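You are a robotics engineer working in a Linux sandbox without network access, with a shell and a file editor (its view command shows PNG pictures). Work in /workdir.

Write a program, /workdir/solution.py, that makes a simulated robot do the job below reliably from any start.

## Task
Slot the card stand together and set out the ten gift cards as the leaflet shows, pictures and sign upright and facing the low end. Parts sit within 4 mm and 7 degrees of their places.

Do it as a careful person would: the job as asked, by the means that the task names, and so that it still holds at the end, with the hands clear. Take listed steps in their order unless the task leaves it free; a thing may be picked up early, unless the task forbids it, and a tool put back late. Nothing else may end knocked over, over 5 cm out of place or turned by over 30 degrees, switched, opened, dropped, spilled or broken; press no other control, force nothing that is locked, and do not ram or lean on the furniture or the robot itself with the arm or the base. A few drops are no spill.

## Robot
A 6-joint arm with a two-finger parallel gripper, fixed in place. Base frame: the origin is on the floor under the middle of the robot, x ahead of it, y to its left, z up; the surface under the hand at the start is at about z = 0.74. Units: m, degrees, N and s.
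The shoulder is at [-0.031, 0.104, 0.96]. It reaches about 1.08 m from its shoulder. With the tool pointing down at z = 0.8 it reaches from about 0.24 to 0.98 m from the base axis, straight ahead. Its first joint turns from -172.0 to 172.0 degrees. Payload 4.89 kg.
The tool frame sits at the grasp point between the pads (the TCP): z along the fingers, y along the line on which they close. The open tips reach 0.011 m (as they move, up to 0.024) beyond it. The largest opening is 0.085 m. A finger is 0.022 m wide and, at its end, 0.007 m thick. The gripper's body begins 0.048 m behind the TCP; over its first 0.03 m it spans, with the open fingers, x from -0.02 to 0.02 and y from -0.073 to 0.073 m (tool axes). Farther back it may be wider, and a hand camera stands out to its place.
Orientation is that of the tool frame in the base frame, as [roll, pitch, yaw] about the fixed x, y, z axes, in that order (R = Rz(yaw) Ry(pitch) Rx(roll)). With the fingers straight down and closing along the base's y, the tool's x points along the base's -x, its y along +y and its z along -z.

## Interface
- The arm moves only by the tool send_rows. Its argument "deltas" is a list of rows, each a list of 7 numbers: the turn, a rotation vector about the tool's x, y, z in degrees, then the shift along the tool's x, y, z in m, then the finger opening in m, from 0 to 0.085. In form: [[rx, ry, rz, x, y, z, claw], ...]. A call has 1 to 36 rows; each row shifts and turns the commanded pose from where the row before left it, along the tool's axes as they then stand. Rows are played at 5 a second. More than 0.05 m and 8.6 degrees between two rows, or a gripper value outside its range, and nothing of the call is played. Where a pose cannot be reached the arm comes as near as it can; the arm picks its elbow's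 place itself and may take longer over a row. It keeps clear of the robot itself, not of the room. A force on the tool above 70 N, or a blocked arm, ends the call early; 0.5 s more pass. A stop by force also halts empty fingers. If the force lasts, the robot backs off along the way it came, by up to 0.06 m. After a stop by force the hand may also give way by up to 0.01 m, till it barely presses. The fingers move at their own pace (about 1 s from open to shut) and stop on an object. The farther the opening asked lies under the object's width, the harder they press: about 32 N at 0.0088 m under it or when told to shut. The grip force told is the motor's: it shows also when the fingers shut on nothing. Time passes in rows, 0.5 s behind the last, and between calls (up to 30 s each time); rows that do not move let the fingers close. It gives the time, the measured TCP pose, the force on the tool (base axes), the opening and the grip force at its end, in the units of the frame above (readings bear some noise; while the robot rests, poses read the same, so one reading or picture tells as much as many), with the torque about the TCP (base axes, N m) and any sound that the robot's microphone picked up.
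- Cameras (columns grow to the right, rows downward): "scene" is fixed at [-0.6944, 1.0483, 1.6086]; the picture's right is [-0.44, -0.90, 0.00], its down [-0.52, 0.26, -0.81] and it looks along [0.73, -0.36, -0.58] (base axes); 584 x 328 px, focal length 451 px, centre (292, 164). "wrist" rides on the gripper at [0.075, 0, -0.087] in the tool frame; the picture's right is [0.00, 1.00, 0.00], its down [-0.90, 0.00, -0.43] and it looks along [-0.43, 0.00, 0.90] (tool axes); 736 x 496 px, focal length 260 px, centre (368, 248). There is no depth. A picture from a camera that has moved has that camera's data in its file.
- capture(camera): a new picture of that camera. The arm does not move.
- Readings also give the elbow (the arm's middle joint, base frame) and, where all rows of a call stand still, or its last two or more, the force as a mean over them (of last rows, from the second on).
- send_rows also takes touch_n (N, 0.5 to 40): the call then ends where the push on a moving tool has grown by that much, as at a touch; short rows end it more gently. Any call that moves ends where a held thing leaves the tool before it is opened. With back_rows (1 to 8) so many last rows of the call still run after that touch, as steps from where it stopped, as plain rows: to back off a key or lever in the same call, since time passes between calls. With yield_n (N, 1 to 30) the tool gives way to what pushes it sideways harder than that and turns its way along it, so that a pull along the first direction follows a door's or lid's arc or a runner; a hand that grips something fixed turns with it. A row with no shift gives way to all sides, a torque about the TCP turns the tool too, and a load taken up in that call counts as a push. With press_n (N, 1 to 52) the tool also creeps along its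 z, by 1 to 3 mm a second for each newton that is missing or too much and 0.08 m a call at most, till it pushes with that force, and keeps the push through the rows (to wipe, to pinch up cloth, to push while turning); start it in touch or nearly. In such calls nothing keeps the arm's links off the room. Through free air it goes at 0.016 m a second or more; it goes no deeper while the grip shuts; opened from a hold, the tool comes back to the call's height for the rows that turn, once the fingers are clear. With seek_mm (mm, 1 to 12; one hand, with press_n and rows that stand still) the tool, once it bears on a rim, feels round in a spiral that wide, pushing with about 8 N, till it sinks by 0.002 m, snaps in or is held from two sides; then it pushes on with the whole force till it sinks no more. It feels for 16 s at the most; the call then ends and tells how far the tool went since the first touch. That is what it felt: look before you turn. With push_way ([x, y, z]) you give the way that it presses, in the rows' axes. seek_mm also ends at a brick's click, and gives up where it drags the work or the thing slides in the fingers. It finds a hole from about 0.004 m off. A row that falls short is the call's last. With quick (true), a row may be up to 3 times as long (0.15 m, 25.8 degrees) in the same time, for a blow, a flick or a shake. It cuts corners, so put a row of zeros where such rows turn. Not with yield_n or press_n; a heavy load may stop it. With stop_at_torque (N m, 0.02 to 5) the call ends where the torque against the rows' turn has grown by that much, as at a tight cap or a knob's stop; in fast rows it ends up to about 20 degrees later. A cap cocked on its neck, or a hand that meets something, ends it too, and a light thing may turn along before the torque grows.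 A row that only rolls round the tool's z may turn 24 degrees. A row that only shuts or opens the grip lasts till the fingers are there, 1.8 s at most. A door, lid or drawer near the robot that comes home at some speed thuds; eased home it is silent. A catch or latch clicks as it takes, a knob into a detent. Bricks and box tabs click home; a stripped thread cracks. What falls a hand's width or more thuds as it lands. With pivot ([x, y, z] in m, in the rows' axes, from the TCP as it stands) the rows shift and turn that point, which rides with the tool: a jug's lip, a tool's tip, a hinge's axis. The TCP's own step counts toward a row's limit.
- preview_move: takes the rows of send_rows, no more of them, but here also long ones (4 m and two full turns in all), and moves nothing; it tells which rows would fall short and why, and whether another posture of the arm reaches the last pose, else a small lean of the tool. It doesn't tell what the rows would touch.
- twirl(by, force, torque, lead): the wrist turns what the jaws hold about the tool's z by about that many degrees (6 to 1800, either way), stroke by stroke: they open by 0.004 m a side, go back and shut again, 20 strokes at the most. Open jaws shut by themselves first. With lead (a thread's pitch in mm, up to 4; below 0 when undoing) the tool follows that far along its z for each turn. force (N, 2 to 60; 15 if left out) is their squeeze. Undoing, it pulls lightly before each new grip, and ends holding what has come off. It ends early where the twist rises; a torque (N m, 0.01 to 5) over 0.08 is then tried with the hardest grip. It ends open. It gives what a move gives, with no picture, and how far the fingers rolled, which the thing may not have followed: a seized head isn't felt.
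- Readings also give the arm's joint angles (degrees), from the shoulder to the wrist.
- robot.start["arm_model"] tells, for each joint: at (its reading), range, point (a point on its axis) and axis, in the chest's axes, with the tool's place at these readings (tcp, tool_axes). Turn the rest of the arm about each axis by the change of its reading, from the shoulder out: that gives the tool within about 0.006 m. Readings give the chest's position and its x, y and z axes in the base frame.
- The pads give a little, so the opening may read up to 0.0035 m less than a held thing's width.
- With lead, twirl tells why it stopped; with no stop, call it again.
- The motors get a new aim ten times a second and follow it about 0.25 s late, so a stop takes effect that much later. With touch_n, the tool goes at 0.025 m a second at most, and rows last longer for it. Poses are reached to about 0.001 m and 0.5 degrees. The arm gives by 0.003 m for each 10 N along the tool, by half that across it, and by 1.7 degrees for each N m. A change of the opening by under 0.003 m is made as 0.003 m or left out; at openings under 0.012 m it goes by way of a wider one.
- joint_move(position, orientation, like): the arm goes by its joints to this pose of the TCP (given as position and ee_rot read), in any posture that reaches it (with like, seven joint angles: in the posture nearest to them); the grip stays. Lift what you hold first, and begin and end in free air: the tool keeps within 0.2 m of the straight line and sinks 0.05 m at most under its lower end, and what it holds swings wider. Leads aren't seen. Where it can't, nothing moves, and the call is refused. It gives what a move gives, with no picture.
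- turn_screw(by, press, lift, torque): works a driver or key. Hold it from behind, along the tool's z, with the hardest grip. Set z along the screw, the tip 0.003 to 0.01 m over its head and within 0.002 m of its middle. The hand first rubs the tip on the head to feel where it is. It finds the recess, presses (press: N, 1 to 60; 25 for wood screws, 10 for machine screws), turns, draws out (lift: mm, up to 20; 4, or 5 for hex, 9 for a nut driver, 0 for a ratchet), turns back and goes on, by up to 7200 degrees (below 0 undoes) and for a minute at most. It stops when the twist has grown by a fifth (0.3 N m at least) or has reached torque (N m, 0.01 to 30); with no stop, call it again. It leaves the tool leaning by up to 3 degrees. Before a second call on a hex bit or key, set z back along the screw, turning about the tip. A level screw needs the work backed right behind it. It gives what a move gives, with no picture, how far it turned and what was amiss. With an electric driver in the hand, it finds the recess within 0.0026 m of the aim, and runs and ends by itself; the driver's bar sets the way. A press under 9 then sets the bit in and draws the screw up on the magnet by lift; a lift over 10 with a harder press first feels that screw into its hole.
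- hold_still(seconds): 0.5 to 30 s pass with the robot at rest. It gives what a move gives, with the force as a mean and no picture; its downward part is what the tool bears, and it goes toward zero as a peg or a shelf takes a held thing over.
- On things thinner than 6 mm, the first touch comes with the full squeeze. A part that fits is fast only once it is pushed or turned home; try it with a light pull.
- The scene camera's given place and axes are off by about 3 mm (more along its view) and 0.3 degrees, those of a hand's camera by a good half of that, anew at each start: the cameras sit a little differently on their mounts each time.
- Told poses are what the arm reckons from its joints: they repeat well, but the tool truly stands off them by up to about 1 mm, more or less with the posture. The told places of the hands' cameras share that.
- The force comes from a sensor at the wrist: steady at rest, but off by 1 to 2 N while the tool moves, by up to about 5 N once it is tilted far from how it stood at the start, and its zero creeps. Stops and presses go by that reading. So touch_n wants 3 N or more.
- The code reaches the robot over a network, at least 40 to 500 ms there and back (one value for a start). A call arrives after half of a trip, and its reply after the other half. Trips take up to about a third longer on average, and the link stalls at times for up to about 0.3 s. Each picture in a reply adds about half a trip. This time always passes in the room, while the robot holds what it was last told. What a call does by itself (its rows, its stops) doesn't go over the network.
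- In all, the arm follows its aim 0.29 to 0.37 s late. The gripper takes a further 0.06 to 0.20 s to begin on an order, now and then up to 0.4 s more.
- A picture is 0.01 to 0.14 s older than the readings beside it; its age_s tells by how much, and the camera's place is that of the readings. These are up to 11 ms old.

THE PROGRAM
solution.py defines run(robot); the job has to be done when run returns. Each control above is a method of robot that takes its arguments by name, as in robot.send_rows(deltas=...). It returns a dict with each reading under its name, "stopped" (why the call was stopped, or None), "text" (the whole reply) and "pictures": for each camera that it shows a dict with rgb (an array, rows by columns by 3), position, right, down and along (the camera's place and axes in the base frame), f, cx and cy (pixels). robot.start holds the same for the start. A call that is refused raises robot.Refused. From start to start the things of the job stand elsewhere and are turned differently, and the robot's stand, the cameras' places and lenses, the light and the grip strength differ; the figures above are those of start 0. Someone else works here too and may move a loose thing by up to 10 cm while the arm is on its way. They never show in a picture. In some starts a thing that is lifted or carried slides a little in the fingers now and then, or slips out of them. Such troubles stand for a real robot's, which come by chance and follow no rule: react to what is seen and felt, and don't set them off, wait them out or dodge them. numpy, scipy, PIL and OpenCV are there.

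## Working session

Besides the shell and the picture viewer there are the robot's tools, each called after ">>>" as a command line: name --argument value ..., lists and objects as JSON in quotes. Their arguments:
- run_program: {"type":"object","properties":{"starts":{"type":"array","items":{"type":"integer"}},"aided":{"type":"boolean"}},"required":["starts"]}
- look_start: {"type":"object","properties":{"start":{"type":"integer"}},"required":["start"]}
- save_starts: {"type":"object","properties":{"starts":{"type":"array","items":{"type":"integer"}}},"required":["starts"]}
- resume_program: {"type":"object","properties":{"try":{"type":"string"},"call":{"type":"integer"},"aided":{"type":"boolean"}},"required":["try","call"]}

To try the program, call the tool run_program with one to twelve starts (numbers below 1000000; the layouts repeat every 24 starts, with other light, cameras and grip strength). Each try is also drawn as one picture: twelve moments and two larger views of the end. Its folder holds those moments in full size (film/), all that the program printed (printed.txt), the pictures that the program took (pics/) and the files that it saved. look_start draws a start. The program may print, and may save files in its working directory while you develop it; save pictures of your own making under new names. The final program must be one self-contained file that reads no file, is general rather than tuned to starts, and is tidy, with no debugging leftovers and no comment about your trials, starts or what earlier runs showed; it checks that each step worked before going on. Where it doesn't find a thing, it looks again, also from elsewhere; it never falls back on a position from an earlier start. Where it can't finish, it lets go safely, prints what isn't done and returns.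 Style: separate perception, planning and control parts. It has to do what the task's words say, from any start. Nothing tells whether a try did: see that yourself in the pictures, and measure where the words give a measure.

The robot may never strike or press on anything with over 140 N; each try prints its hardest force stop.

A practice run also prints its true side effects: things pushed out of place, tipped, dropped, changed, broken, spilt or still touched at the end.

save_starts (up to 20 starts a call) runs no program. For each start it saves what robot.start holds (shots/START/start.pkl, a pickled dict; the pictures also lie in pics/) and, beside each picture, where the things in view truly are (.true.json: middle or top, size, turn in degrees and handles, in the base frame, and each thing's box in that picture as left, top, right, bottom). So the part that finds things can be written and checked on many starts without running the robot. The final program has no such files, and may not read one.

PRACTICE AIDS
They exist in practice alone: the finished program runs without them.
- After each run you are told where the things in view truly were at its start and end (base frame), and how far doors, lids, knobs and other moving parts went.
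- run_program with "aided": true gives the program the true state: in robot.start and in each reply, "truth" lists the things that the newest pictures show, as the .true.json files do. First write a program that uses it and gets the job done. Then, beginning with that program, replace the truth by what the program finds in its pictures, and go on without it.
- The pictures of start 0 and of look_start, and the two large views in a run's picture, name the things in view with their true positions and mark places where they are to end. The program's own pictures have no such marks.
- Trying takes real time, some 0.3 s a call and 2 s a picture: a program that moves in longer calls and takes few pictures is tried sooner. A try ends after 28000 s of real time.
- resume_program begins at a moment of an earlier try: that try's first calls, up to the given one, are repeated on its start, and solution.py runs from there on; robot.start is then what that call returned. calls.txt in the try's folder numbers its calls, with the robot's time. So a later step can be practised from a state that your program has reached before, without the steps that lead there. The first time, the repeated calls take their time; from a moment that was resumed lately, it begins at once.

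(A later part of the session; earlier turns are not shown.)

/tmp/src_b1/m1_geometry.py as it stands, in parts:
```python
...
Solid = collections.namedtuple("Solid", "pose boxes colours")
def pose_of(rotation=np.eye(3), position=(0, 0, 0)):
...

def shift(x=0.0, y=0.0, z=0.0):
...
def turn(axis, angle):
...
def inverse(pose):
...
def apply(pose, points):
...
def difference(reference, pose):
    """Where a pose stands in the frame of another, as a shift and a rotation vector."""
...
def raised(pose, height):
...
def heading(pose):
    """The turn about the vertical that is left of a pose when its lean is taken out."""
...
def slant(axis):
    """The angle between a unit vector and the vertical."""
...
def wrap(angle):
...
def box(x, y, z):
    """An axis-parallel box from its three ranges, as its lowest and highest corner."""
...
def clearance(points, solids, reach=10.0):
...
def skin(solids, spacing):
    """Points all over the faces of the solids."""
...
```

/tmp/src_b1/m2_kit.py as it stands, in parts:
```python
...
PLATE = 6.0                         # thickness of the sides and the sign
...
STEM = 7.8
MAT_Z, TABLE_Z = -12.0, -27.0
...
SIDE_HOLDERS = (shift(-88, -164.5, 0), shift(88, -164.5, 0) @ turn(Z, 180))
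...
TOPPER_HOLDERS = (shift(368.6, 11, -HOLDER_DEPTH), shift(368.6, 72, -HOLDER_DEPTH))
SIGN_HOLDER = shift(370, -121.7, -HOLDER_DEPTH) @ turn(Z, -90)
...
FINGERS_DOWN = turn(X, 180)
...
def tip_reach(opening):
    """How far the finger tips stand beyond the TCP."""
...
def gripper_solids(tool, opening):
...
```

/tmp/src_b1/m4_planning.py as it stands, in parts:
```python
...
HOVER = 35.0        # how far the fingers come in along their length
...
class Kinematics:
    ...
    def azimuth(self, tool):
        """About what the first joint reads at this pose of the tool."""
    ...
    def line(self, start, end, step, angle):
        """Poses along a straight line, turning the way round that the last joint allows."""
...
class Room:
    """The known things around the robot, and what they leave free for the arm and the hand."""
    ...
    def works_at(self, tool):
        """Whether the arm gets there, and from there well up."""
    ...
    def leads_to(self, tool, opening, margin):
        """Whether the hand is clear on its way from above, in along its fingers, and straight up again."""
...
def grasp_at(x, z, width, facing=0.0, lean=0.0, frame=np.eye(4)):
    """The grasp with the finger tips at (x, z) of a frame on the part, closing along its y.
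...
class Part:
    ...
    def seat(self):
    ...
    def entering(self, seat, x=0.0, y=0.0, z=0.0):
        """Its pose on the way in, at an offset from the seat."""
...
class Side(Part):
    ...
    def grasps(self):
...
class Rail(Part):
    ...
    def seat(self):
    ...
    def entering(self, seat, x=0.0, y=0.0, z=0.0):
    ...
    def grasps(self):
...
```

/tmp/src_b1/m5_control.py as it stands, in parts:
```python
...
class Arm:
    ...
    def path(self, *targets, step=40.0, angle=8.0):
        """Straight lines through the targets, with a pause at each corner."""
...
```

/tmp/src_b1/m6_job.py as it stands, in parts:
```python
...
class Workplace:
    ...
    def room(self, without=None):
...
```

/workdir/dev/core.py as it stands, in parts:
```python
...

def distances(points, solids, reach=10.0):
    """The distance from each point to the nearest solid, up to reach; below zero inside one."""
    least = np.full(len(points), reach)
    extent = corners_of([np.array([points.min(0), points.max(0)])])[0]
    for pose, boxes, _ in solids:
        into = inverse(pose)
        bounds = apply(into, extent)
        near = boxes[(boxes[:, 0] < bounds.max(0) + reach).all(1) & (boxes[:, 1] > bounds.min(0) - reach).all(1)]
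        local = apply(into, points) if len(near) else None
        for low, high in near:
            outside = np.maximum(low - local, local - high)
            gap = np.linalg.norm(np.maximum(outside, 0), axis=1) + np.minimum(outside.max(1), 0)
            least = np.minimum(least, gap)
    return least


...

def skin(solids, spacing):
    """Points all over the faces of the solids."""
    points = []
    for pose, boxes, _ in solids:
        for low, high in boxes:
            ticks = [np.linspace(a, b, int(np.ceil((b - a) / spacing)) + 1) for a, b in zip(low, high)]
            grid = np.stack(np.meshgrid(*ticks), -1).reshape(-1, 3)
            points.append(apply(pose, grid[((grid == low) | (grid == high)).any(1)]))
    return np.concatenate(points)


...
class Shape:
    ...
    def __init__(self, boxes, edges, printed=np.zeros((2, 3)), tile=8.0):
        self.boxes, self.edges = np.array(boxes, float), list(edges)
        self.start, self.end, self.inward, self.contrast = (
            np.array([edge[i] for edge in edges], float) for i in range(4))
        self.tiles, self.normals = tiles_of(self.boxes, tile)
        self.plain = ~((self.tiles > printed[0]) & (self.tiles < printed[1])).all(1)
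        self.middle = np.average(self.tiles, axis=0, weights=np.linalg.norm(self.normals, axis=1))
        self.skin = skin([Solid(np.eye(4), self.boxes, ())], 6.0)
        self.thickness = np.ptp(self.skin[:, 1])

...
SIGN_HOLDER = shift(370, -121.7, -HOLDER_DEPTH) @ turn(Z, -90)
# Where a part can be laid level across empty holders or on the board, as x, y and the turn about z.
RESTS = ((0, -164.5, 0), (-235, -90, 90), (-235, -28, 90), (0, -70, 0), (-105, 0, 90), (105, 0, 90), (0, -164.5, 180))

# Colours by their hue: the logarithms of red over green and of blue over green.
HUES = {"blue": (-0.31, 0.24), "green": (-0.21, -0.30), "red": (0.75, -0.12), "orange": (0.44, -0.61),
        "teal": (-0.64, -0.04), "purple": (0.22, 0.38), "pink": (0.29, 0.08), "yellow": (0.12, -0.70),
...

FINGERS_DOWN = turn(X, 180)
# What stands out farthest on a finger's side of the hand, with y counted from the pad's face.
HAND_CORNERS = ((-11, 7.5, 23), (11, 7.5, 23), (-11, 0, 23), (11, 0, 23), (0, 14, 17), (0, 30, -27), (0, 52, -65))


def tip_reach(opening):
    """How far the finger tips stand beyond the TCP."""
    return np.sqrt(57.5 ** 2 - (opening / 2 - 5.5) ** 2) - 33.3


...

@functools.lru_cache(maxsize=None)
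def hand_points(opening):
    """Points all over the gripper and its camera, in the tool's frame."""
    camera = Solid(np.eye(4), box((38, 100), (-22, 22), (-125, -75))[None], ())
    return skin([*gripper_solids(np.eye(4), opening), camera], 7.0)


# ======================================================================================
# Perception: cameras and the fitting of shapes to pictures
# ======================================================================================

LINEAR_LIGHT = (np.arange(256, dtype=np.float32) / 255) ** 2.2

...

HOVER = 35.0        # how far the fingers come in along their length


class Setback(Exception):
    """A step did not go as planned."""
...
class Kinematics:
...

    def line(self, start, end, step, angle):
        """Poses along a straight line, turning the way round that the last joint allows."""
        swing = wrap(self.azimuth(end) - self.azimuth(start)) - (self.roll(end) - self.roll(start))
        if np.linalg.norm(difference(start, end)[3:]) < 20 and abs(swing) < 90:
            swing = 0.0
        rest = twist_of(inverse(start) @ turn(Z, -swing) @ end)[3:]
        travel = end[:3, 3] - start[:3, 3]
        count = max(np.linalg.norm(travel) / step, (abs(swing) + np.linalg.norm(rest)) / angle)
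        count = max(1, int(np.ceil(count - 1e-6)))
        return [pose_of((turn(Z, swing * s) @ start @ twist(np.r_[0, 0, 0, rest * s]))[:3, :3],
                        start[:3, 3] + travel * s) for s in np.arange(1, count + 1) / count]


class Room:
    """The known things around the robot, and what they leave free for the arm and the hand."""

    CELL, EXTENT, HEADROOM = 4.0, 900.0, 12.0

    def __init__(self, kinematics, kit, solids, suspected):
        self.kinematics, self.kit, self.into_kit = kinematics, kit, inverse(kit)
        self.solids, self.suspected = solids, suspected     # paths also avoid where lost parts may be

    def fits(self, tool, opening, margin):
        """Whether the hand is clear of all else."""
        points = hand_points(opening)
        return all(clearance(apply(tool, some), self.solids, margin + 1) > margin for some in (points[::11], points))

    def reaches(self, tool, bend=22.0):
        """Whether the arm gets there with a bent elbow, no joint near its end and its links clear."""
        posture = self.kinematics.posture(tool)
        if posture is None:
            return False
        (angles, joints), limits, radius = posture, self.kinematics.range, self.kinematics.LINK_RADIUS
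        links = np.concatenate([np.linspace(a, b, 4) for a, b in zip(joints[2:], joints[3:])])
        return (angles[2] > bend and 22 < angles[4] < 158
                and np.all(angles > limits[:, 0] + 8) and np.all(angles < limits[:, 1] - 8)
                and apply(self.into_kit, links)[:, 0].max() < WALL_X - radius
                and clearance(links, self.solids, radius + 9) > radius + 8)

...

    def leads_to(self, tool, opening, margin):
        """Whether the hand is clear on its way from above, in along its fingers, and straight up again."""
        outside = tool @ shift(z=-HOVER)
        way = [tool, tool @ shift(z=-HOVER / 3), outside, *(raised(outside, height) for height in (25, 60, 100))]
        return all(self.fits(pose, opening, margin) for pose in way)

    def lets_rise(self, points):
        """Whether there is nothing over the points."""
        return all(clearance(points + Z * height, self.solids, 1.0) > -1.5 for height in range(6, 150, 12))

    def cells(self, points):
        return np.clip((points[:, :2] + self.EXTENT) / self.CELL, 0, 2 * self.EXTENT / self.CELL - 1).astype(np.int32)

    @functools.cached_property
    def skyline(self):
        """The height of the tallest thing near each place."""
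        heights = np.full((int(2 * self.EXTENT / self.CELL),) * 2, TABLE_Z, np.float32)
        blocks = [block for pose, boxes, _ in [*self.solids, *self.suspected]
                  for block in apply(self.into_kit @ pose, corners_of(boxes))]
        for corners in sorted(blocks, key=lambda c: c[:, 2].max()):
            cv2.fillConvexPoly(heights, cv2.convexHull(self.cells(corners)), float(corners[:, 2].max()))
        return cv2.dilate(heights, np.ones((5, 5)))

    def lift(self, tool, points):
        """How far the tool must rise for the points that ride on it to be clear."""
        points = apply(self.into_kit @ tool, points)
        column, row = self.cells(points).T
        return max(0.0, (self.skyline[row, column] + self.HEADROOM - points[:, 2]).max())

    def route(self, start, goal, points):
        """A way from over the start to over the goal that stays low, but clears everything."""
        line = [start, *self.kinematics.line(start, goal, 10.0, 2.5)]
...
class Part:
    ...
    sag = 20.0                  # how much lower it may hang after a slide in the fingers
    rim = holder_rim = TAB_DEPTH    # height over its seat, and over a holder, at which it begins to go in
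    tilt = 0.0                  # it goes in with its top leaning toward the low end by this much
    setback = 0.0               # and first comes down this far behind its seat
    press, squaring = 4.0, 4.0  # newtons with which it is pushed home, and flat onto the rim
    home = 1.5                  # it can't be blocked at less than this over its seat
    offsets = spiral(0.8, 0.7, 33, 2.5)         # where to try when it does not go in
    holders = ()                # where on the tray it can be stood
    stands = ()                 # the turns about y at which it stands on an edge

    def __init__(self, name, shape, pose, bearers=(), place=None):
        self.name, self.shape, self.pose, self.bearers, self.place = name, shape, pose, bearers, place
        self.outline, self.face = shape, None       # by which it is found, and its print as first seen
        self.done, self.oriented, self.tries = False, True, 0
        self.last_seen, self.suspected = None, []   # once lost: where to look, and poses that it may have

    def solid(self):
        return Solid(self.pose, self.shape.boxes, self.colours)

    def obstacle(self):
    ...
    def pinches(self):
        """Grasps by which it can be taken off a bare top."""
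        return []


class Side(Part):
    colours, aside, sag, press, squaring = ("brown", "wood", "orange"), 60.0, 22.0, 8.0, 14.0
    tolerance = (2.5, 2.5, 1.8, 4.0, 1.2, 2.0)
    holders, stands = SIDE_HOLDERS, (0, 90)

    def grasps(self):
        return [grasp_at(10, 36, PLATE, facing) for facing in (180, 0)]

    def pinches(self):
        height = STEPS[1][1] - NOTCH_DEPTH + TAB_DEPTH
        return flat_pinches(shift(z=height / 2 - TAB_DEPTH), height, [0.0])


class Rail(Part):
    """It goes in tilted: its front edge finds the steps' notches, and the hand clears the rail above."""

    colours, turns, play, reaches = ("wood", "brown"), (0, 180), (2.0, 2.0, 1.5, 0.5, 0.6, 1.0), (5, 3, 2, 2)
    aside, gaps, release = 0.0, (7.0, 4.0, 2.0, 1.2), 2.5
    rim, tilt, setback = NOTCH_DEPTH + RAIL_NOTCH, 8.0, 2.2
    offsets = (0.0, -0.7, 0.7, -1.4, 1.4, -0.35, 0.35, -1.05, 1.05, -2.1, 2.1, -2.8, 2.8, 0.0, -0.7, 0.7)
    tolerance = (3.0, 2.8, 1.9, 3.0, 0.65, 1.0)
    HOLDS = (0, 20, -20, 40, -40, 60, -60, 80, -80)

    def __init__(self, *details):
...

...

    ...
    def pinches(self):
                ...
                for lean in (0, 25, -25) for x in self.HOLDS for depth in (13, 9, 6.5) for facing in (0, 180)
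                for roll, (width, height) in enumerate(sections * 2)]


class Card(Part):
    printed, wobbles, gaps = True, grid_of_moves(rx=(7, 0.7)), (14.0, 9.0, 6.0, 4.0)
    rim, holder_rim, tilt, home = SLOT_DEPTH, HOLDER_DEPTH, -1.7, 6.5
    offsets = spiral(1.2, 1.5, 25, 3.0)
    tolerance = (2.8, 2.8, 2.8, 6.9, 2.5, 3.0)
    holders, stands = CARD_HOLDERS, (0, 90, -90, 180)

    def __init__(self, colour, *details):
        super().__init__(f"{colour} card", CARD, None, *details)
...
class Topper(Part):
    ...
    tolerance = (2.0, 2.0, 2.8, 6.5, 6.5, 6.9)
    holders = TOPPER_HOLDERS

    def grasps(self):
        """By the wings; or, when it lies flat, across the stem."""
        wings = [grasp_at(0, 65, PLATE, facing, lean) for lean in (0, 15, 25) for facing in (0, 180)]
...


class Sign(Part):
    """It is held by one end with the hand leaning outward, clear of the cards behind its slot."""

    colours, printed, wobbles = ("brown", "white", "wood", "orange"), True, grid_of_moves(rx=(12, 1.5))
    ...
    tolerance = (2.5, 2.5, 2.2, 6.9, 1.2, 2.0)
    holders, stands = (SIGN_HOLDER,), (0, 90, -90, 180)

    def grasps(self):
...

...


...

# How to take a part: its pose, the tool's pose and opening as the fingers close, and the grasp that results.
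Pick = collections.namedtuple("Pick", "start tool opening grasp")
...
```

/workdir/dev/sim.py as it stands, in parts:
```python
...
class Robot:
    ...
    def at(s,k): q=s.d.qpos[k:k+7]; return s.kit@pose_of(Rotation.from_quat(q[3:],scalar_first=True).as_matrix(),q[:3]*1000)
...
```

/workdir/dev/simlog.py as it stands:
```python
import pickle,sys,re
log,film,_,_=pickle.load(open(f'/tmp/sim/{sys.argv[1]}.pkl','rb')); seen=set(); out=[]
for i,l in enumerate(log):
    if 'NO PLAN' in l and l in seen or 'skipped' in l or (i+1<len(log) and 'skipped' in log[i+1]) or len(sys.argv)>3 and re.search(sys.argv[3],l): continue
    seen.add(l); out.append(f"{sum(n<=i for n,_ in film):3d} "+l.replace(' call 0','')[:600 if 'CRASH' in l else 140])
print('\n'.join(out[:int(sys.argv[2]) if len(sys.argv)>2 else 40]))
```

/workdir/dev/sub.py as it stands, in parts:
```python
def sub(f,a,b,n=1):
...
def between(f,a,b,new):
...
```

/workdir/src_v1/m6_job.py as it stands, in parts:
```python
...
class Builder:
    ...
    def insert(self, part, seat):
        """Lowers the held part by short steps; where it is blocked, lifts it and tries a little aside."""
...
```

View /workdir/view/a.png

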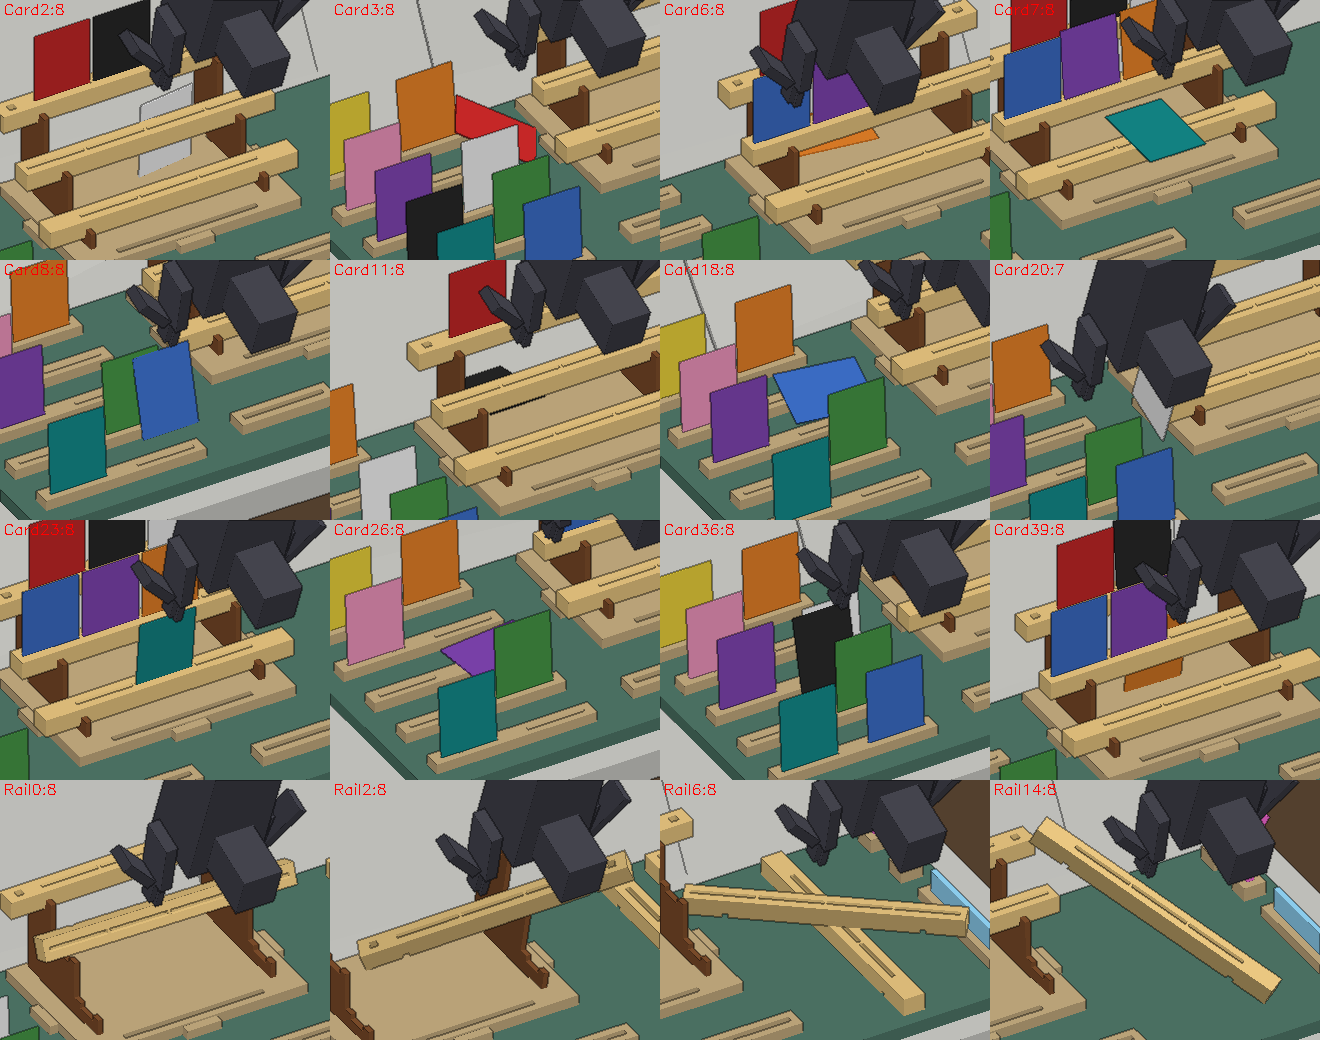

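```bash
cd /workdir; sleep 120; cat /tmp/sim/b1.out; cut -c1-130 /tmp/sim/b1.txt; for r in Rail2 Rail6 Rail22; do echo $r; python3 dev/simlog.py $r 24 "feel|grasp|grip e" | tail -n +5; done
```

```text
Rail2
  8 == socket rail search
  9    FOUND socket rail [82.9  7.3 60.9] normal slant 99 up slant 22
  9 == socket rail move
 12    gripped 23.92943780919589 [0.  0.1 0.3]
 33 PRINT socket rail: its notches do not take the sides
 36    lowered True 0.21815739536054934
 38 == socket rail search
 39    FOUND socket rail [  -0.7 -165.2    9.4] normal slant 90 up slant 0
 39 == socket rail move
 43    gripped 23.929524045941484 [-0.3  0.   0.4]
 63 PRINT socket rail: its notches do not take the sides
 66    lowered True 0.3462296187406082
 68 == socket rail search
 69    FOUND socket rail [   0.4 -164.6   10.5] normal slant 91 up slant 1
 69 == socket rail move
 73    gripped 23.929596801898022 [0.1 0.  1.4]
 93 PRINT socket rail: its notches do not take the sides
 96    lowered True 0.0928575986654323
 98 == socket rail search
 99    FOUND socket rail [  -0.1 -164.2    9.6] normal slant 91 up slant 1
Rail6
  8 == four slot rail search
  9    FOUND four slot rail [245.9 -40.9  18.5] normal slant 90 up slant 1
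  9 == four slot rail move
 13    gripped 23.930174260539633 [ 0.  -0.   0.6]
 34 PRINT four slot rail: its notches do not take the sides
 37    lowered True 0.10456101013380703
 39 == four slot rail search
 40    FOUND four slot rail [   0.3 -164.2    9.9] normal slant 90 up slant 0
 40 PRINT socket rail: it is no longer where it was
 40 == socket rail search
 41    FOUND socket rail [-15.6  57.5 106.7] normal slant 101 up slant 11
 41 == socket rail move
 44    gripped 23.929514370515232 [0.1 0.1 0.5]
 64 PRINT socket rail: its notches do not take the sides
 67    lowered True 20.84399884390939
 69 == socket rail search
 70    FOUND socket rail [-233.7 -114.    90.1] normal slant 90 up slant 0
 70 PRINT blue card: it is no longer where it was
 70 == socket rail move
 74    gripped 23.929479577466132 [-0.   0.   0.9]
Rail22
  8 == four slot rail search
  9    FOUND four slot rail [ 0.7 11.6 65.3] normal slant 90 up slant 0
  9 == four slot rail move
 13    gripped 23.882529230190286 [0.  0.  0.2]
 33 PRINT four slot rail: its notches do not take the sides
 36    lowered True 0.23181302256932668
 38 == four slot rail search
 39    FOUND four slot rail [   0.5 -165.4   10.5] normal slant 90 up slant 0
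 39 == four slot rail move
 43    gripped 23.930301104211843 [-0.2 -0.2  0.5]
 63 PRINT four slot rail: its notches do not take the sides
 66    lowered True 0.3142280349060229
 68 == four slot rail search
 69    FOUND four slot rail [  -0.  -164.4   10.3] normal slant 91 up slant 1
 69 == four slot rail move
 73    gripped 23.930312706395707 [-0.1 -0.1  0.7]
 95 released four slot rail [ 0.3 -0.5  0.3  0.1  0.1  0.1] True
 98 PRINT not done: []cut: /tmp/sim/b1.txt: No such file or directory
```

```bash
cd /workdir; pkill -f dev/sim.py; pkill xargs; sort -k1,1 -k2,2n /tmp/sim/b1.raw | cut -c1-120; cp -r src src_v3; python3 - <<'E'
import sys; sys.path.insert(0,'dev')
from sub import *
between(1,'def distances(points','def skin(','''class Blocks:
    """The boxes of some solids, by their middles, axes and half sizes."""

    def __init__(self, solids):
        self.middles = np.concatenate([apply(pose, boxes.mean(1)) for pose, boxes, _ in solids])
        self.axes = np.array([pose[:3, :3] for pose, boxes, _ in solids for _ in boxes])
        self.halves = np.concatenate([(boxes[:, 1] - boxes[:, 0]) / 2 for _, boxes, _ in solids])

    def distances(self, points, which=slice(None)):
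        """From each point to each of the boxes."""
        axes = self.axes[which]
        local = np.tensordot(points, axes, (-1, 1)) - np.einsum("bi,bij->bj", self.middles[which], axes)
        return np.linalg.norm(np.maximum(np.abs(local) - self.halves[which], 0), axis=-1)

    def gaps(self, body, poses, reach=8.0):
        """From other blocks at each pose to each of the boxes, up to reach; below zero where they overlap."""
        poses = np.reshape(poses, (-1, 4, 4))
        middles = body.middles @ np.swapaxes(poses[:, :3, :3], 1, 2) + poses[:, None, :3, 3]
        radii, centre = np.linalg.norm(body.halves, axis=1) + reach, middles.mean((0, 1))
        near = np.flatnonzero(self.distances(centre) < (np.linalg.norm(middles - centre, axis=2) + radii).max())
        pose, own, other = np.nonzero(self.distances(middles, near) < radii[:, None])
        other = near[other]
        into = np.swapaxes(self.axes[other], 1, 2)
        turned, offsets = into @ poses[pose, :3, :3] @ body.axes[own], into @ (middles[pose, own] - self.middles[other])[..., None]
        edges = np.swapaxes(turned, 1, 2)
        crossed = np.cross(np.eye(3)[:, None], edges[:, None]).reshape(-1, 9, 3)
        axes = np.concatenate([np.broadcast_to(np.eye(3), edges.shape), edges, crossed], axis=1)
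        apart = (np.abs(axes @ offsets) - np.abs(axes) @ self.halves[other, :, None]
                 - np.abs(axes @ turned) @ body.halves[own, :, None])[..., 0]
        gaps = np.full((len(poses), len(self.middles)), reach)
        np.minimum.at(gaps, (pose, other), ((apart - 1e-6) / (np.linalg.norm(axes, axis=2) + 1e-9)).max(1))
        return gaps


def shifted(pose, shifts):
    """The pose moved by each of the shifts."""
    poses = np.tile(pose, (len(shifts), 1, 1))
    poses[:, :3, 3] += shifts
    return poses


''')
sub(2,'''        self.skin = skin([Solid(np.eye(4), self.boxes, ())], 6.0)
''','''        body = [Solid(np.eye(4), self.boxes, ())]
        self.blocks, self.skin = Blocks(body), skin(body, 6.0)
''')
between(2,'# What stands out farthest','\n\ndef tip_reach','')
sub(2,'''FINGERS_DOWN = turn(X, 180)
''','''FINGERS_DOWN = turn(X, 180)
CAMERA = Solid(np.eye(4), box((38, 100), (-22, 22), (-125, -75))[None], ())
''')
between(2,'@functools.lru_cache(maxsize=None)\ndef hand_points',None,'''@functools.lru_cache(maxsize=None)
def hand_blocks(opening):
    """The gripper and its camera, in the tool's frame."""
    return Blocks([*gripper_solids(np.eye(4), opening), CAMERA])


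@functools.lru_cache(maxsize=None)
def hand_points(opening):
    return skin([*gripper_solids(np.eye(4), opening), CAMERA], 7.0)


''')
between(4,'    def line(self, start','\n\nclass Room','''    def line(self, start, end, step, angle):
        """Poses along a straight line; the hand leans over directly, and rolls the way round that its joint allows."""
        axis = np.cross(start[:3, 2], end[:3, 2])
        lean = np.degrees(np.arctan2(np.linalg.norm(axis), start[:3, 2] @ end[:3, 2]))
        axis /= np.linalg.norm(axis) + 1e-12
        allowed = self.roll(end) - self.roll(start) - wrap(self.azimuth(end) - self.azimuth(start))
        roll = allowed + wrap(heading(inverse(start) @ turn(axis, -lean) @ end) - allowed)
        travel = end[:3, 3] - start[:3, 3]
        count = max(1, int(np.ceil(max(np.linalg.norm(travel) / step, np.hypot(lean, roll) / angle) - 1e-6)))
        return [pose_of((turn(axis, lean * s) @ start @ turn(Z, roll * s))[:3, :3], start[:3, 3] + travel * s)
                for s in np.arange(1, count + 1) / count]
''')
between(4,'        self.solids, self.suspected = solids','    def reaches','''        self.solids, self.suspected = solids, suspected     # paths also avoid where lost parts may be
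        self.blocks = Blocks(solids)

    def fits(self, tools, opening, margin):
        """Whether the hand is clear of all else, for each of its poses."""
        return self.blocks.gaps(hand_blocks(opening), tools).min(1) > margin

''')
sub(4,"and clearance(links, self.solids, radius + 9) > radius + 8)","and self.blocks.distances(links).min() > radius + 8)")
between(4,'    def leads_to(self','    def cells','''    def leads_to(self, tool, opening, margin):
        """Whether the hand is clear on its way from above, and in along its fingers."""
        inward = [tool @ shift(z=-HOVER * share) for share in (0, 0.2, 0.5, 1)]
        return self.fits([*inward, *shifted(inward[-1], RISE[1::2])], opening, margin).all()

    def admits(self, shape, poses, start):
        """For each pose, whether the shape gets no deeper into anything than a touch, or than it is at the start."""
        gaps = self.blocks.gaps(shape.blocks, [start, *poses])
        return (gaps[1:] > np.minimum(gaps[0], 0) - 1.0).all(1)

    def takes(self, shape, pose, margin):
        """Whether the shape can be lowered to just over the pose, with a margin all round."""
        return self.blocks.gaps(shape.blocks, shifted(raised(pose, margin), RISE)).min() > margin

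    def way_out(self, shape, pose, grasp):
        """A shift that takes a held part to where it can rise freely, or None."""
        tool = pose @ grasp.tool

        def free(shifts):
            return self.admits(shape, shifted(pose, shifts), pose) & self.fits(shifted(tool, shifts), grasp.width, -0.3)

        along = [axis for axis in (*pose[:3, [2, 0]].T, *-pose[:3, [2, 0]].T) if axis[2] > -0.05]
        level = [(self.kit @ turn(Z, angle))[:3, 0] + 0.1 * Z for angle in range(0, 360, 45)]
        for direction in (pose[:3, 2] if slant(pose[:3, 2]) < 9 else Z, Z, -tool[:3, 2], *along, *level):
            shifts = np.outer(np.arange(6, 110, 6), direction)
            for way in shifts[np.logical_and.accumulate(free(shifts))][2::3]:
                if free(way + RISE).all():
                    return way
        return None

''')
sub(4,'''HOVER = 35.0        # how far the fingers come in along their length
''','''HOVER = 35.0        # how far the fingers come in along their length
STEEPEST = 76.0     # the hand's largest angle from the vertical
RISE = np.outer([6, 12, 20, 30, 42, 56, 72, 90, 110, 130, 150], Z)
''')
between(4,'# How to take a part:',None,'''# How to take a part: its pose, the tool's pose and opening as the fingers get round it, the grasp that results,
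# and the shifts that take it free, of which the first few (lead) are made before the fingers close.
Pick = collections.namedtuple("Pick", "start tool opening grasp way lead")


def is_new(part, tool):
    """Whether this pose of the hand is unlike those with which it has failed to get the part."""
    return all(np.linalg.norm(difference(failed, tool)) > 16 for failed in part.failures)


def plan_pick(room, part, start, grasp, margin):
    """The pick by this grasp, if it is in reach and clear of all else."""
    tool = start @ grasp.tool
    if slant(-tool[:3, 2]) < STEEPEST and is_new(part, tool) and room.fits(tool, grasp.width, 0.2):
        for opening in (min(grasp.width + 2 * gap, 85.0) for gap in part.gaps):
            if room.leads_to(tool, opening, margin):
                way = room.way_out(part.shape, start, grasp) if room.works_at(tool) else None
                return None if way is None else Pick(start, tool, opening, grasp, [way], 0)
    return None


def can_release(room, part, tool, grasp, margin):
    return (slant(-tool[:3, 2]) < STEEPEST and room.fits(shifted(tool, [0 * Z, *RISE[:5]]), grasp.width, margin).all()
            and room.leads_to(tool, grasp.width + 2 * part.release, margin) and room.works_at(tool))


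def plan_transfer(room, part, start, seat, margin):
    """The first pick after which the part can be set into the seat."""
    for grasp in part.grasps():
        if can_release(room, part, part.entering(seat, y=part.setback / 2) @ grasp.tool, grasp, margin):
            for angle in part.turns:
                pick = plan_pick(room, part, start @ turn(Z, angle), grasp, margin)
                if pick:
                    return pick
    return None


def plan_move(room, part, start, stopovers):
    """The pick that takes the part to its seat, or to a stopover where the grasp can be changed; and that stopover."""
    for margin in MARGINS if room.takes(part.shape, raised(part.seat(), part.rim), -1.0) else ():
        pick = plan_transfer(room, part, start, part.seat(), margin)
        if pick:
            return pick, None
        for stopover in stopovers:
            pick = plan_transfer(room, part, start, stopover, margin)
            if pick and plan_transfer(room, part, stopover, part.seat(), margin + 1):
                return pick, stopover
    return None


# ======================================================================================
# Planning: getting hold of a part that has fallen
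# ======================================================================================

# Where on the tray a plate can be stood on its edge between loose fingers.
STANDING_PLACES = ((250, -60, MAT_Z), (230, 20, MAT_Z), (0, 0, 0), (0, -124, MAT_Z), (-88, -124, MAT_Z),
                   (190, -130, MAT_Z), (-164, -120, MAT_Z))
LOOSE = 12.0        # the opening in which it stands then

# A plate on its edge: its pose, and the grasps through which the loose fingers swing.
Stand = collections.namedtuple("Stand", "pose swing")


def lean_of(grasp):
    """From which direction in a plate's plane the hand comes: 0 from its top, 90 from its +x."""
    return np.degrees(np.arctan2(-grasp.tool[0, 2], -grasp.tool[2, 2]))


def facing_of(grasp):
    return 0 if grasp.tool[1, 1] < 0 else 180


def deep_grasp(shape, lean, facing):
    """A plate's grasp from a direction, as near its middle as the fingers are long."""
    x, _, z = apply(turn(Y, -lean), shape.skin - shape.middle).T
    tips = shape.middle + turn(Y, lean)[:3, 2] * max(0.0, z[np.abs(x) < 30].max() - 42)
    return grasp_at(tips[0], tips[2], shape.thickness, facing, lean)


def plan_stand(room, part, angle, grasp, lean, near):
    """Where, near a pose, to stand the held plate, turned by angle about its y, and swing the hand on to the lean."""
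    shape, first = part.shape, lean_of(grasp)
    swing = [deep_grasp(shape, step, facing_of(grasp)) for step in np.linspace(first, first + wrap(lean - first), 7)]
    turned = turn(Y, angle) @ shift(*-shape.middle)
    turned = raised(turned, -apply(turned, shape.skin)[:, 2].min())
    places = sorted(STANDING_PLACES, key=lambda place: np.linalg.norm(apply(room.kit, place) - near[:3, 3]))
    for place, yaw in itertools.product(places, (0, 180, 90, -90)):
        pose = room.kit @ shift(*place) @ turn(Z, yaw) @ turned
        tools = [pose @ step.tool for step in (grasp, *swing[::3])]
        if (room.takes(shape, pose, 7.0) and room.fits([raised(tool, up) for tool in tools for up in (0, 30)], LOOSE, 5).all()
                and all(room.works_at(tool) and abs(room.kinematics.roll(tool)) < 150 for tool in tools)):
            return Stand(pose, swing)
    return None


def plan_righting(room, part, grasp, holders):
    """The stands by which a held plate is turned upright, a quarter turn at a time, and the holder that then takes it."""
    last = deep_grasp(part.shape, 0.0, facing_of(grasp))
    holder = next((holder for holder in holders if can_release(room, part, part.entering(holder) @ last.tool, last, 2.0)), None)

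    def stands_from(held, left):
        for angle in sorted(part.stands, key=abs):
            if abs(wrap(lean_of(held) + angle)) < 61 and abs(angle) <= left:
                onward = [0.0] if angle == 0 else [-angle + way * step for step in (45, 35, 55) for way in (1, -1)
                                                   if abs(wrap(angle - way * 90)) < abs(angle)]
                for lean in onward:
                    stand = plan_stand(room, part, angle, held, lean, holder)
                    rest = [] if angle == 0 else stand and stands_from(stand.swing[-1], abs(angle) - 90)
                    if stand and rest is not None:
                        return [stand, *rest]
        return None

    stands = stands_from(grasp, 180) if holder is not None else None
    return stands and (stands, holder)


@functools.lru_cache(maxsize=None)
def edge_picks(shape):
    """Picks of a plate by its faces at any edge, in its own frame, the surest first.

    Where there is little room beside the plate, the hand comes at an angle to it: one finger gets
    behind the edge, and the plate then swings into line.
    """
    low, high = shape.skin.min(0), shape.skin.max(0)
    grid = np.array(list(itertools.product(np.arange(low[0] + 0.5, high[0]), [0.0], np.arange(low[2] + 0.5, high[2]))))
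    grid, picks = grid[shape.blocks.distances(grid).min(1) == 0], []
    for lean in range(-180, 180, 45):
        x, _, z = apply(turn(Y, -lean), grid).T
        for across in np.arange(-12, 13) * 7.0 + x[z.argmax()] * (lean % 90 > 0):
            band = np.abs(x - across) < 11
            edge = z[band].max(initial=-np.inf) + 0.5
            for angle, depth, gap in ((0, 26, 7), (0, 15, 4), (0, 10, 2.5), (15, 18, 4), (15, 11, 2.5), (30, 14, 3),
                                      (30, 9, 2), (38, 11, 2.5), (38, 7.5, 1.5), (46, 10, 2.5), (46, 6.5, 1.5), (54, 6, 1.5)):
                area = (band & (z > edge - depth)).sum()
                if area > max(6 * depth, 70):
                    span = depth * np.tan(np.radians(angle))
                    opening = round(span + shape.thickness / np.cos(np.radians(angle)) + 2 * gap, 1)
                    rim = turn(Y, lean) @ shift(across, 0, edge)
                    merit = np.sqrt(area) - angle / 8 - abs(lean) / 60 - abs(across - x.mean()) / 25
                    for face, facing in itertools.product((1, -1) if angle else (1,), (0, 180)):
                        tipped = rim @ turn(X, -face * angle) @ shift(y=face * span / 2)
                        grasp = grasp_at(0, -depth - span / 4, shape.thickness, facing, 0, rim)
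                        picks.append((merit, Pick(np.eye(4), grasp_at(0, -depth, opening, facing, 0, tipped).tool, opening, grasp, [], 0)))
    return [pick for _, pick in sorted(picks, key=lambda entry: -entry[0])]


def plan_swing(room, part, pick):
    """The pick with the way by which the plate swings into line, about its far edge or nearer, and comes free."""
    shape, aligned = part.shape, pick.start @ pick.grasp.tool
    angle, pinch = difference(aligned, pick.tool)[3], apply(aligned, (0, 0, tip_reach(shape.thickness) - 4))
    extent = ((apply(pick.start, shape.skin) - pinch) @ aligned[:3, 2]).max()
    for share in (1.0, 0.5, 0.0) if abs(angle) > 1 else (0.0,):
        pivot = pinch + aligned[:3, 2] * extent * share
        swings = [shift(*pivot) @ turn(aligned[:3, 0], angle * step / 3) @ shift(*-pivot) for step in (1, 2, 3)]
        arc = [apply(swing, pinch) - pinch for swing in swings]
        if (room.admits(shape, [swing @ pick.start for swing in swings], pick.start).all()
                and room.fits(shifted(pick.tool, arc), pick.opening, 0.2).all()
                and room.fits(shifted(pick.tool, [0 * Z, *arc]), shape.thickness, 0.2).all()):
            way = room.way_out(shape, shift(*arc[-1]) @ pick.tool @ inverse(pick.grasp.tool), pick.grasp)
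            lead = 3 if abs(pick.start[2, 1]) < 0.6 else part.lead
            return None if way is None else pick._replace(way=[*arc[:3 * (share > 0)], arc[-1] + way], lead=lead * (share > 0))
    return None


def picks_by_an_edge(room, part, pose, margin):
    """Those picks by an edge that are open to the hand with the plate at this pose."""
    picks = edge_picks(part.shape)
    tools, openings = pose @ np.array([pick.tool for pick in picks]), np.array([pick.opening for pick in picks])
    open_to_hand = -tools[:, 2, 2] > np.cos(np.radians(STEEPEST))
    for opening in np.unique(openings[open_to_hand]):
        some = open_to_hand & (openings == opening)
        open_to_hand[some] = room.fits(tools[some], opening, margin)
    body, tried = Room(room.kinematics, room.kit, [Solid(pose, part.shape.boxes, ())], []), collections.Counter()
    for index in np.flatnonzero(open_to_hand):
        pick, attitude = picks[index]._replace(start=pose, tool=tools[index]), tools[index, :3, :3].round(2).tobytes()
        if (tried[attitude] < 3 and is_new(part, pick.tool) and room.leads_to(pick.tool, pick.opening, margin)
                and body.leads_to(pick.tool, pick.opening, 0.3)):
            tried[attitude] += 1
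            pick = room.works_at(pick.tool) and plan_swing(room, part, pick)
            if pick:
                yield pick


def plan_retrieval(room, part, pose, holders, margin):
    """How to take a fallen plate by an edge and stand it in a holder: the pick, the stands and the holder."""
    tried = set()
    for pick in picks_by_an_edge(room, part, pose, margin) if part.stands else ():
        side = round(lean_of(pick.grasp)), facing_of(pick.grasp)
        righting = side not in tried and plan_righting(room, part, pick.grasp, holders)
        tried.add(side)
        if righting:
            return pick, *righting
    return None


def plan_rest(room, part, grasp, holders):
    """A pose in which a pinched part can be laid down and then taken properly, or None."""
    for x, y, z, yaw in part.rests:
        for half_turn in (0, 180):
            pose = part.resting(turn(Z, half_turn) @ FINGERS_DOWN @ inverse(grasp.tool))
            if pose is not None:
                pose = room.kit @ shift(x, y, z) @ turn(Z, yaw) @ pose
                if (room.takes(part.shape, pose, 4.0) and can_release(room, part, pose @ grasp.tool, grasp, 0.3)
                        and (not part.stands or plan_retrieval(room, part, pose, holders, 0.3))):
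                    return pose
    return None


def plan_laying(room, part, holders, margin):
    """How to pinch a fallen part and lay it where it can be taken properly: the pick, and its pose there."""
    picks = (plan_pick(room, part, part.pose, grasp, margin) for grasp in part.pinches())
    for pick in itertools.islice(filter(None, picks), 6):
        pose = plan_rest(room, part, pick.grasp, holders)
        if pose is not None:
            return pick, pose
    return None


''')
sub(4,'''STEEPEST = 76.0 ''','''MARGINS = (1.5, 0.3)    # that the hand keeps from all else, if it can and at the least
STEEPEST = 76.0 ''')
sub(4,'''    stands = ()                 # the turns about y at which it stands on an edge
''','''    stands = ()                 # the turns about y at which it stands on an edge
    lead = 0                    # how many thirds of its swing it is lifted by one finger, if it lies flat
    rests = ()                  # where it can be laid down, as x, y, z and the turn about z
''')
sub(4,'''        self.done, self.oriented, self.tries = False, True, 0
''','''        self.done, self.oriented, self.tries, self.failures = False, True, 0, []
''')
sub(4,'''        """Grasps by which it can be taken off a bare top."""
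        return []
''','''        """Grasps by which it can be taken off a bare top."""
        return []

    def resting(self, attitude):
        """Its pose on a rest at the origin, from its attitude in an upright hand; None if that doesn't do."""
        points = apply(attitude, self.shape.skin)
        return shift(*-apply(attitude, self.shape.middle)[:2], -points[:, 2].min()) @ attitude
''')
sub(4,"    holders, stands = SIDE_HOLDERS, (0, 90)\n","    holders, stands, lead, rests = SIDE_HOLDERS, (0, 90), 1, ACROSS_HOLDERS + ON_BOARD\n")
sub(4,"    holders, stands = (SIGN_HOLDER,), (0, 90, -90, 180)\n","    holders, stands, lead, rests = (SIGN_HOLDER,), (0, 90, -90, 180), 1, ACROSS_HOLDERS + ON_BOARD\n")
sub(4,"    holders = TOPPER_HOLDERS\n","    holders, rests = TOPPER_HOLDERS, ON_MAT\n")
sub(4,"    HOLDS = (0, 20,","    rests = ACROSS_HOLDERS[:1] + ON_MAT\n    HOLDS = (0, 20,")
sub(4,'''                for roll, (width, height) in enumerate(sections * 2)]
''','''                for roll, (width, height) in enumerate(sections * 2)]

    def resting(self, attitude):
        """Level; and if it isn't upright, leaning so that it rolls a quarter turn toward that."""
        attitude = turn(Y, np.degrees(np.arctan(attitude[2, 0] / attitude[0, 0]))) @ attitude
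        if attitude[2, 2] > 0.5:
            return super().resting(attitude)
        if attitude[1, 2] > -0.5:
            return shift(y=5.0) @ super().resting(turn(X, 50 if attitude[2, 2] > -0.5 else 58) @ attitude)
        return None
''')
between(4,'        """By the wings; or, when it lies flat','\n\nclass Sign','''        """By the wings; or, when it lies, by the stem."""
        wings = [grasp_at(0, 65, PLATE, facing, lean) for lean in (0, 15, 25) for facing in (0, 180)]
        return wings + [grasp_at(side * lift, z, STEM, facing, side * lean, turn(Z, angle))
                        for lean, lift in ((45, 4.8), (55, 3.3), (38, 5.6)) for z in (34, 26)
                        for angle in (90, 0) for side in (1, -1) for facing in (0, 180)]

    def pinches(self):
        return [grasp_at(z, depth, STEM, facing, lean, turn(Z, angle) @ turn(Y, -90))
                for lean, depth in ((0, -2.0), (20, 1.0), (-20, 1.0)) for z in (36, 24, 12)
                for angle in (0, 90, 180, 270) for facing in (0, 180)]
''')
between(2,'# Where a part can be laid level','\n# Colours by','''# Where a part can be laid down, as x, y, z and the turn about z.
ACROSS_HOLDERS = ((0, -164.5, 0, 0), (-235, -90, 0, 90), (-235, -28, 0, 90), (0, -164.5, 0, 180))
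ON_BOARD = ((0, -70, 0, 0), (-105, 0, 0, 90), (105, 0, 0, 90))
ON_MAT = tuple((x, -60, MAT_Z, yaw) for yaw in (90, -90) for x in (255, 200, 311))
''')
E
```

```text
Side 0 ok   right side ([57, 30, 3], 180, 90) msLsRm   22N 17s
Side 1 ok   right side ([61, -142, 1], 169, 80) msRm   22N 17s
Side 2 ok   left side  ([-40, -24, 3], 0, 90) msRm   27N 17s
Side 3 ok   left side  ([-60, -143, 1], 11, 80) msRm   27N 14s
Side 4 ok   right side ([72, -125, 33], 95, 5) msRm   22N 17s
Side 5 FAIL right side ([92, -79, 3], 0, 90) msRsRsRsRs no longer NO PLAN ['right sid', 'socket ra', 'four slot'] 26N 41
Side 6 FAIL right side ([17, -12, 3], 179, 89) msRm  ['orange ca'] 23N 17s
Side 7 ok   right side ([100, 30, 39], 91, 4) msRm   22N 15s
Side 8 ok   left side  ([-89, -77, 3], 180, 90) msLsRm   27N 21s
Side 9 ok   right side ([100, 33, 40], 90, 5) msRm   22N 14s
Side 10 FAIL right side ([69, -165, 35], 90, 0) msmmmmsss no longer NO PLAN ['three slo'] 26N 11s
Side 11 ok   left side  ([-100, 31, 36], 90, 0) ms   21N 7s
Side 12 ok   left side  ([-68, -164, 36], 90, 0) msm   23N 11s
Side 13 ok   right side ([100, 30, 35], 89, 1) ms   17N 6s
Side 14 ok   right side ([46, -103, 3], 179, 91) msRsRm   22N 23s
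Side 15 ok   right side ([68, -165, 36], 90, 1) msm   26N 9s
Sign 0 FAIL sign       ([47, -108, -2], 12, 101) msLsRs NO PLAN ['sign'] 28N 12s
Sign 1 ok   sign       ([292, -126, 5], 90, 0) msRm   28N 14s
Sign 2 FAIL sign       ([141, -126, -2], 7, 97) msLsRs NO PLAN ['sign'] 28N 16s
Sign 3 ok   sign       ([288, -125, 5], 90, 0) msRm   28N 12s
Sign 4 ok   sign       ([313, -127, 5], 90, 0) msRm   28N 15s
Sign 5 ok   sign       ([310, -126, 5], 90, 0) msRm   28N 12s
Sign 6 ok   sign       ([196, -115, 5], 89, 1) msRm   28N 11s
Sign 7 FAIL sign       ([73, -122, -4], 10, 99) msLsRs NO PLAN ['sign'] 28N 13s
Sign 8 ok   sign       ([306, -126, 6], 90, 0) msRm   28N 13s
Sign 9 FAIL sign       ([46, -115, -3], 11, 100) msLsRs NO PLAN ['sign'] 28N 12s
Sign 10 ok   sign       ([370, -121, 7], 90, 0) msm   28N 5s
Sign 11 ok   sign       ([0, -74, 8], 90, 0) ms   26N 3s
Topper 0 ok   right butt ([127, 58, 151], 90, 0) ms   26N 3s
Topper 1 ok   right butt ([255, 7, -8], 0, 90) msmm   26N 16s
Topper 2 FAIL left butte ([18, 56, 4], 180, 90) ms NO PLAN ['left butt'] 28N 3s
Topper 3 FAIL left butte ([197, 19, 4], 90, 76) ms NO PLAN ['left butt'] 28N 15s
Topper 4 FAIL right butt ([243, 78, 5], 90, 77) ms NO PLAN ['right but'] 21N 12s
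Topper 5 FAIL right butt ([236, 64, 4], 90, 76) ms NO PLAN ['right but'] 21N 13s
Topper 6 FAIL right butt ([240, 68, 4], 90, 77) ms NO PLAN ['right but'] 26N 14s
Topper 7 ok   right butt ([128, 57, 151], 91, 1) ms   26N 3s
Topper 8 FAIL left butte ([233, 46, -8], 180, 90) ms NO PLAN ['left butt'] 28N 15s
Topper 9 ok   right butt ([127, 57, 152], 90, 1) ms   26N 3s
Topper 10 ok   right butt ([368, 72, 43], 90, 0) msm   26N 5s
Topper 11 FAIL left butte ([369, 11, 43], 90, 0) msmsmsmsms NO PLAN ['left butt'] 0N 4s
Topper 12 FAIL left butte ([368, 11, 43], 89, 1) msmsmsmsms NO PLAN ['left butt'] 0N 4s
Topper 13 ok   right butt ([127, 57, 151], 89, 1) ms   26N 3s
Topper 14 FAIL right butt ([261, 76, 4], 90, 76) ms NO PLAN ['right but'] 26N 14s
Topper 15 ok   right butt ([369, 72, 44], 90, 1) msm   26N 5s
Topper 16 ok   right butt ([369, 72, 43], 91, 1) msm   26N 5s
Topper 17 FAIL right butt ([234, 65, 5], 90, 76) ms NO PLAN ['right but'] 21N 11s
Topper 18 FAIL left butte ([153, 86, -9], 180, 90) ms NO PLAN ['left butt'] 28N 17s
Topper 19 FAIL left butte ([369, 11, 44], 90, 1) msmsmsmsms NO PLAN ['left butt'] 0N 4s
```

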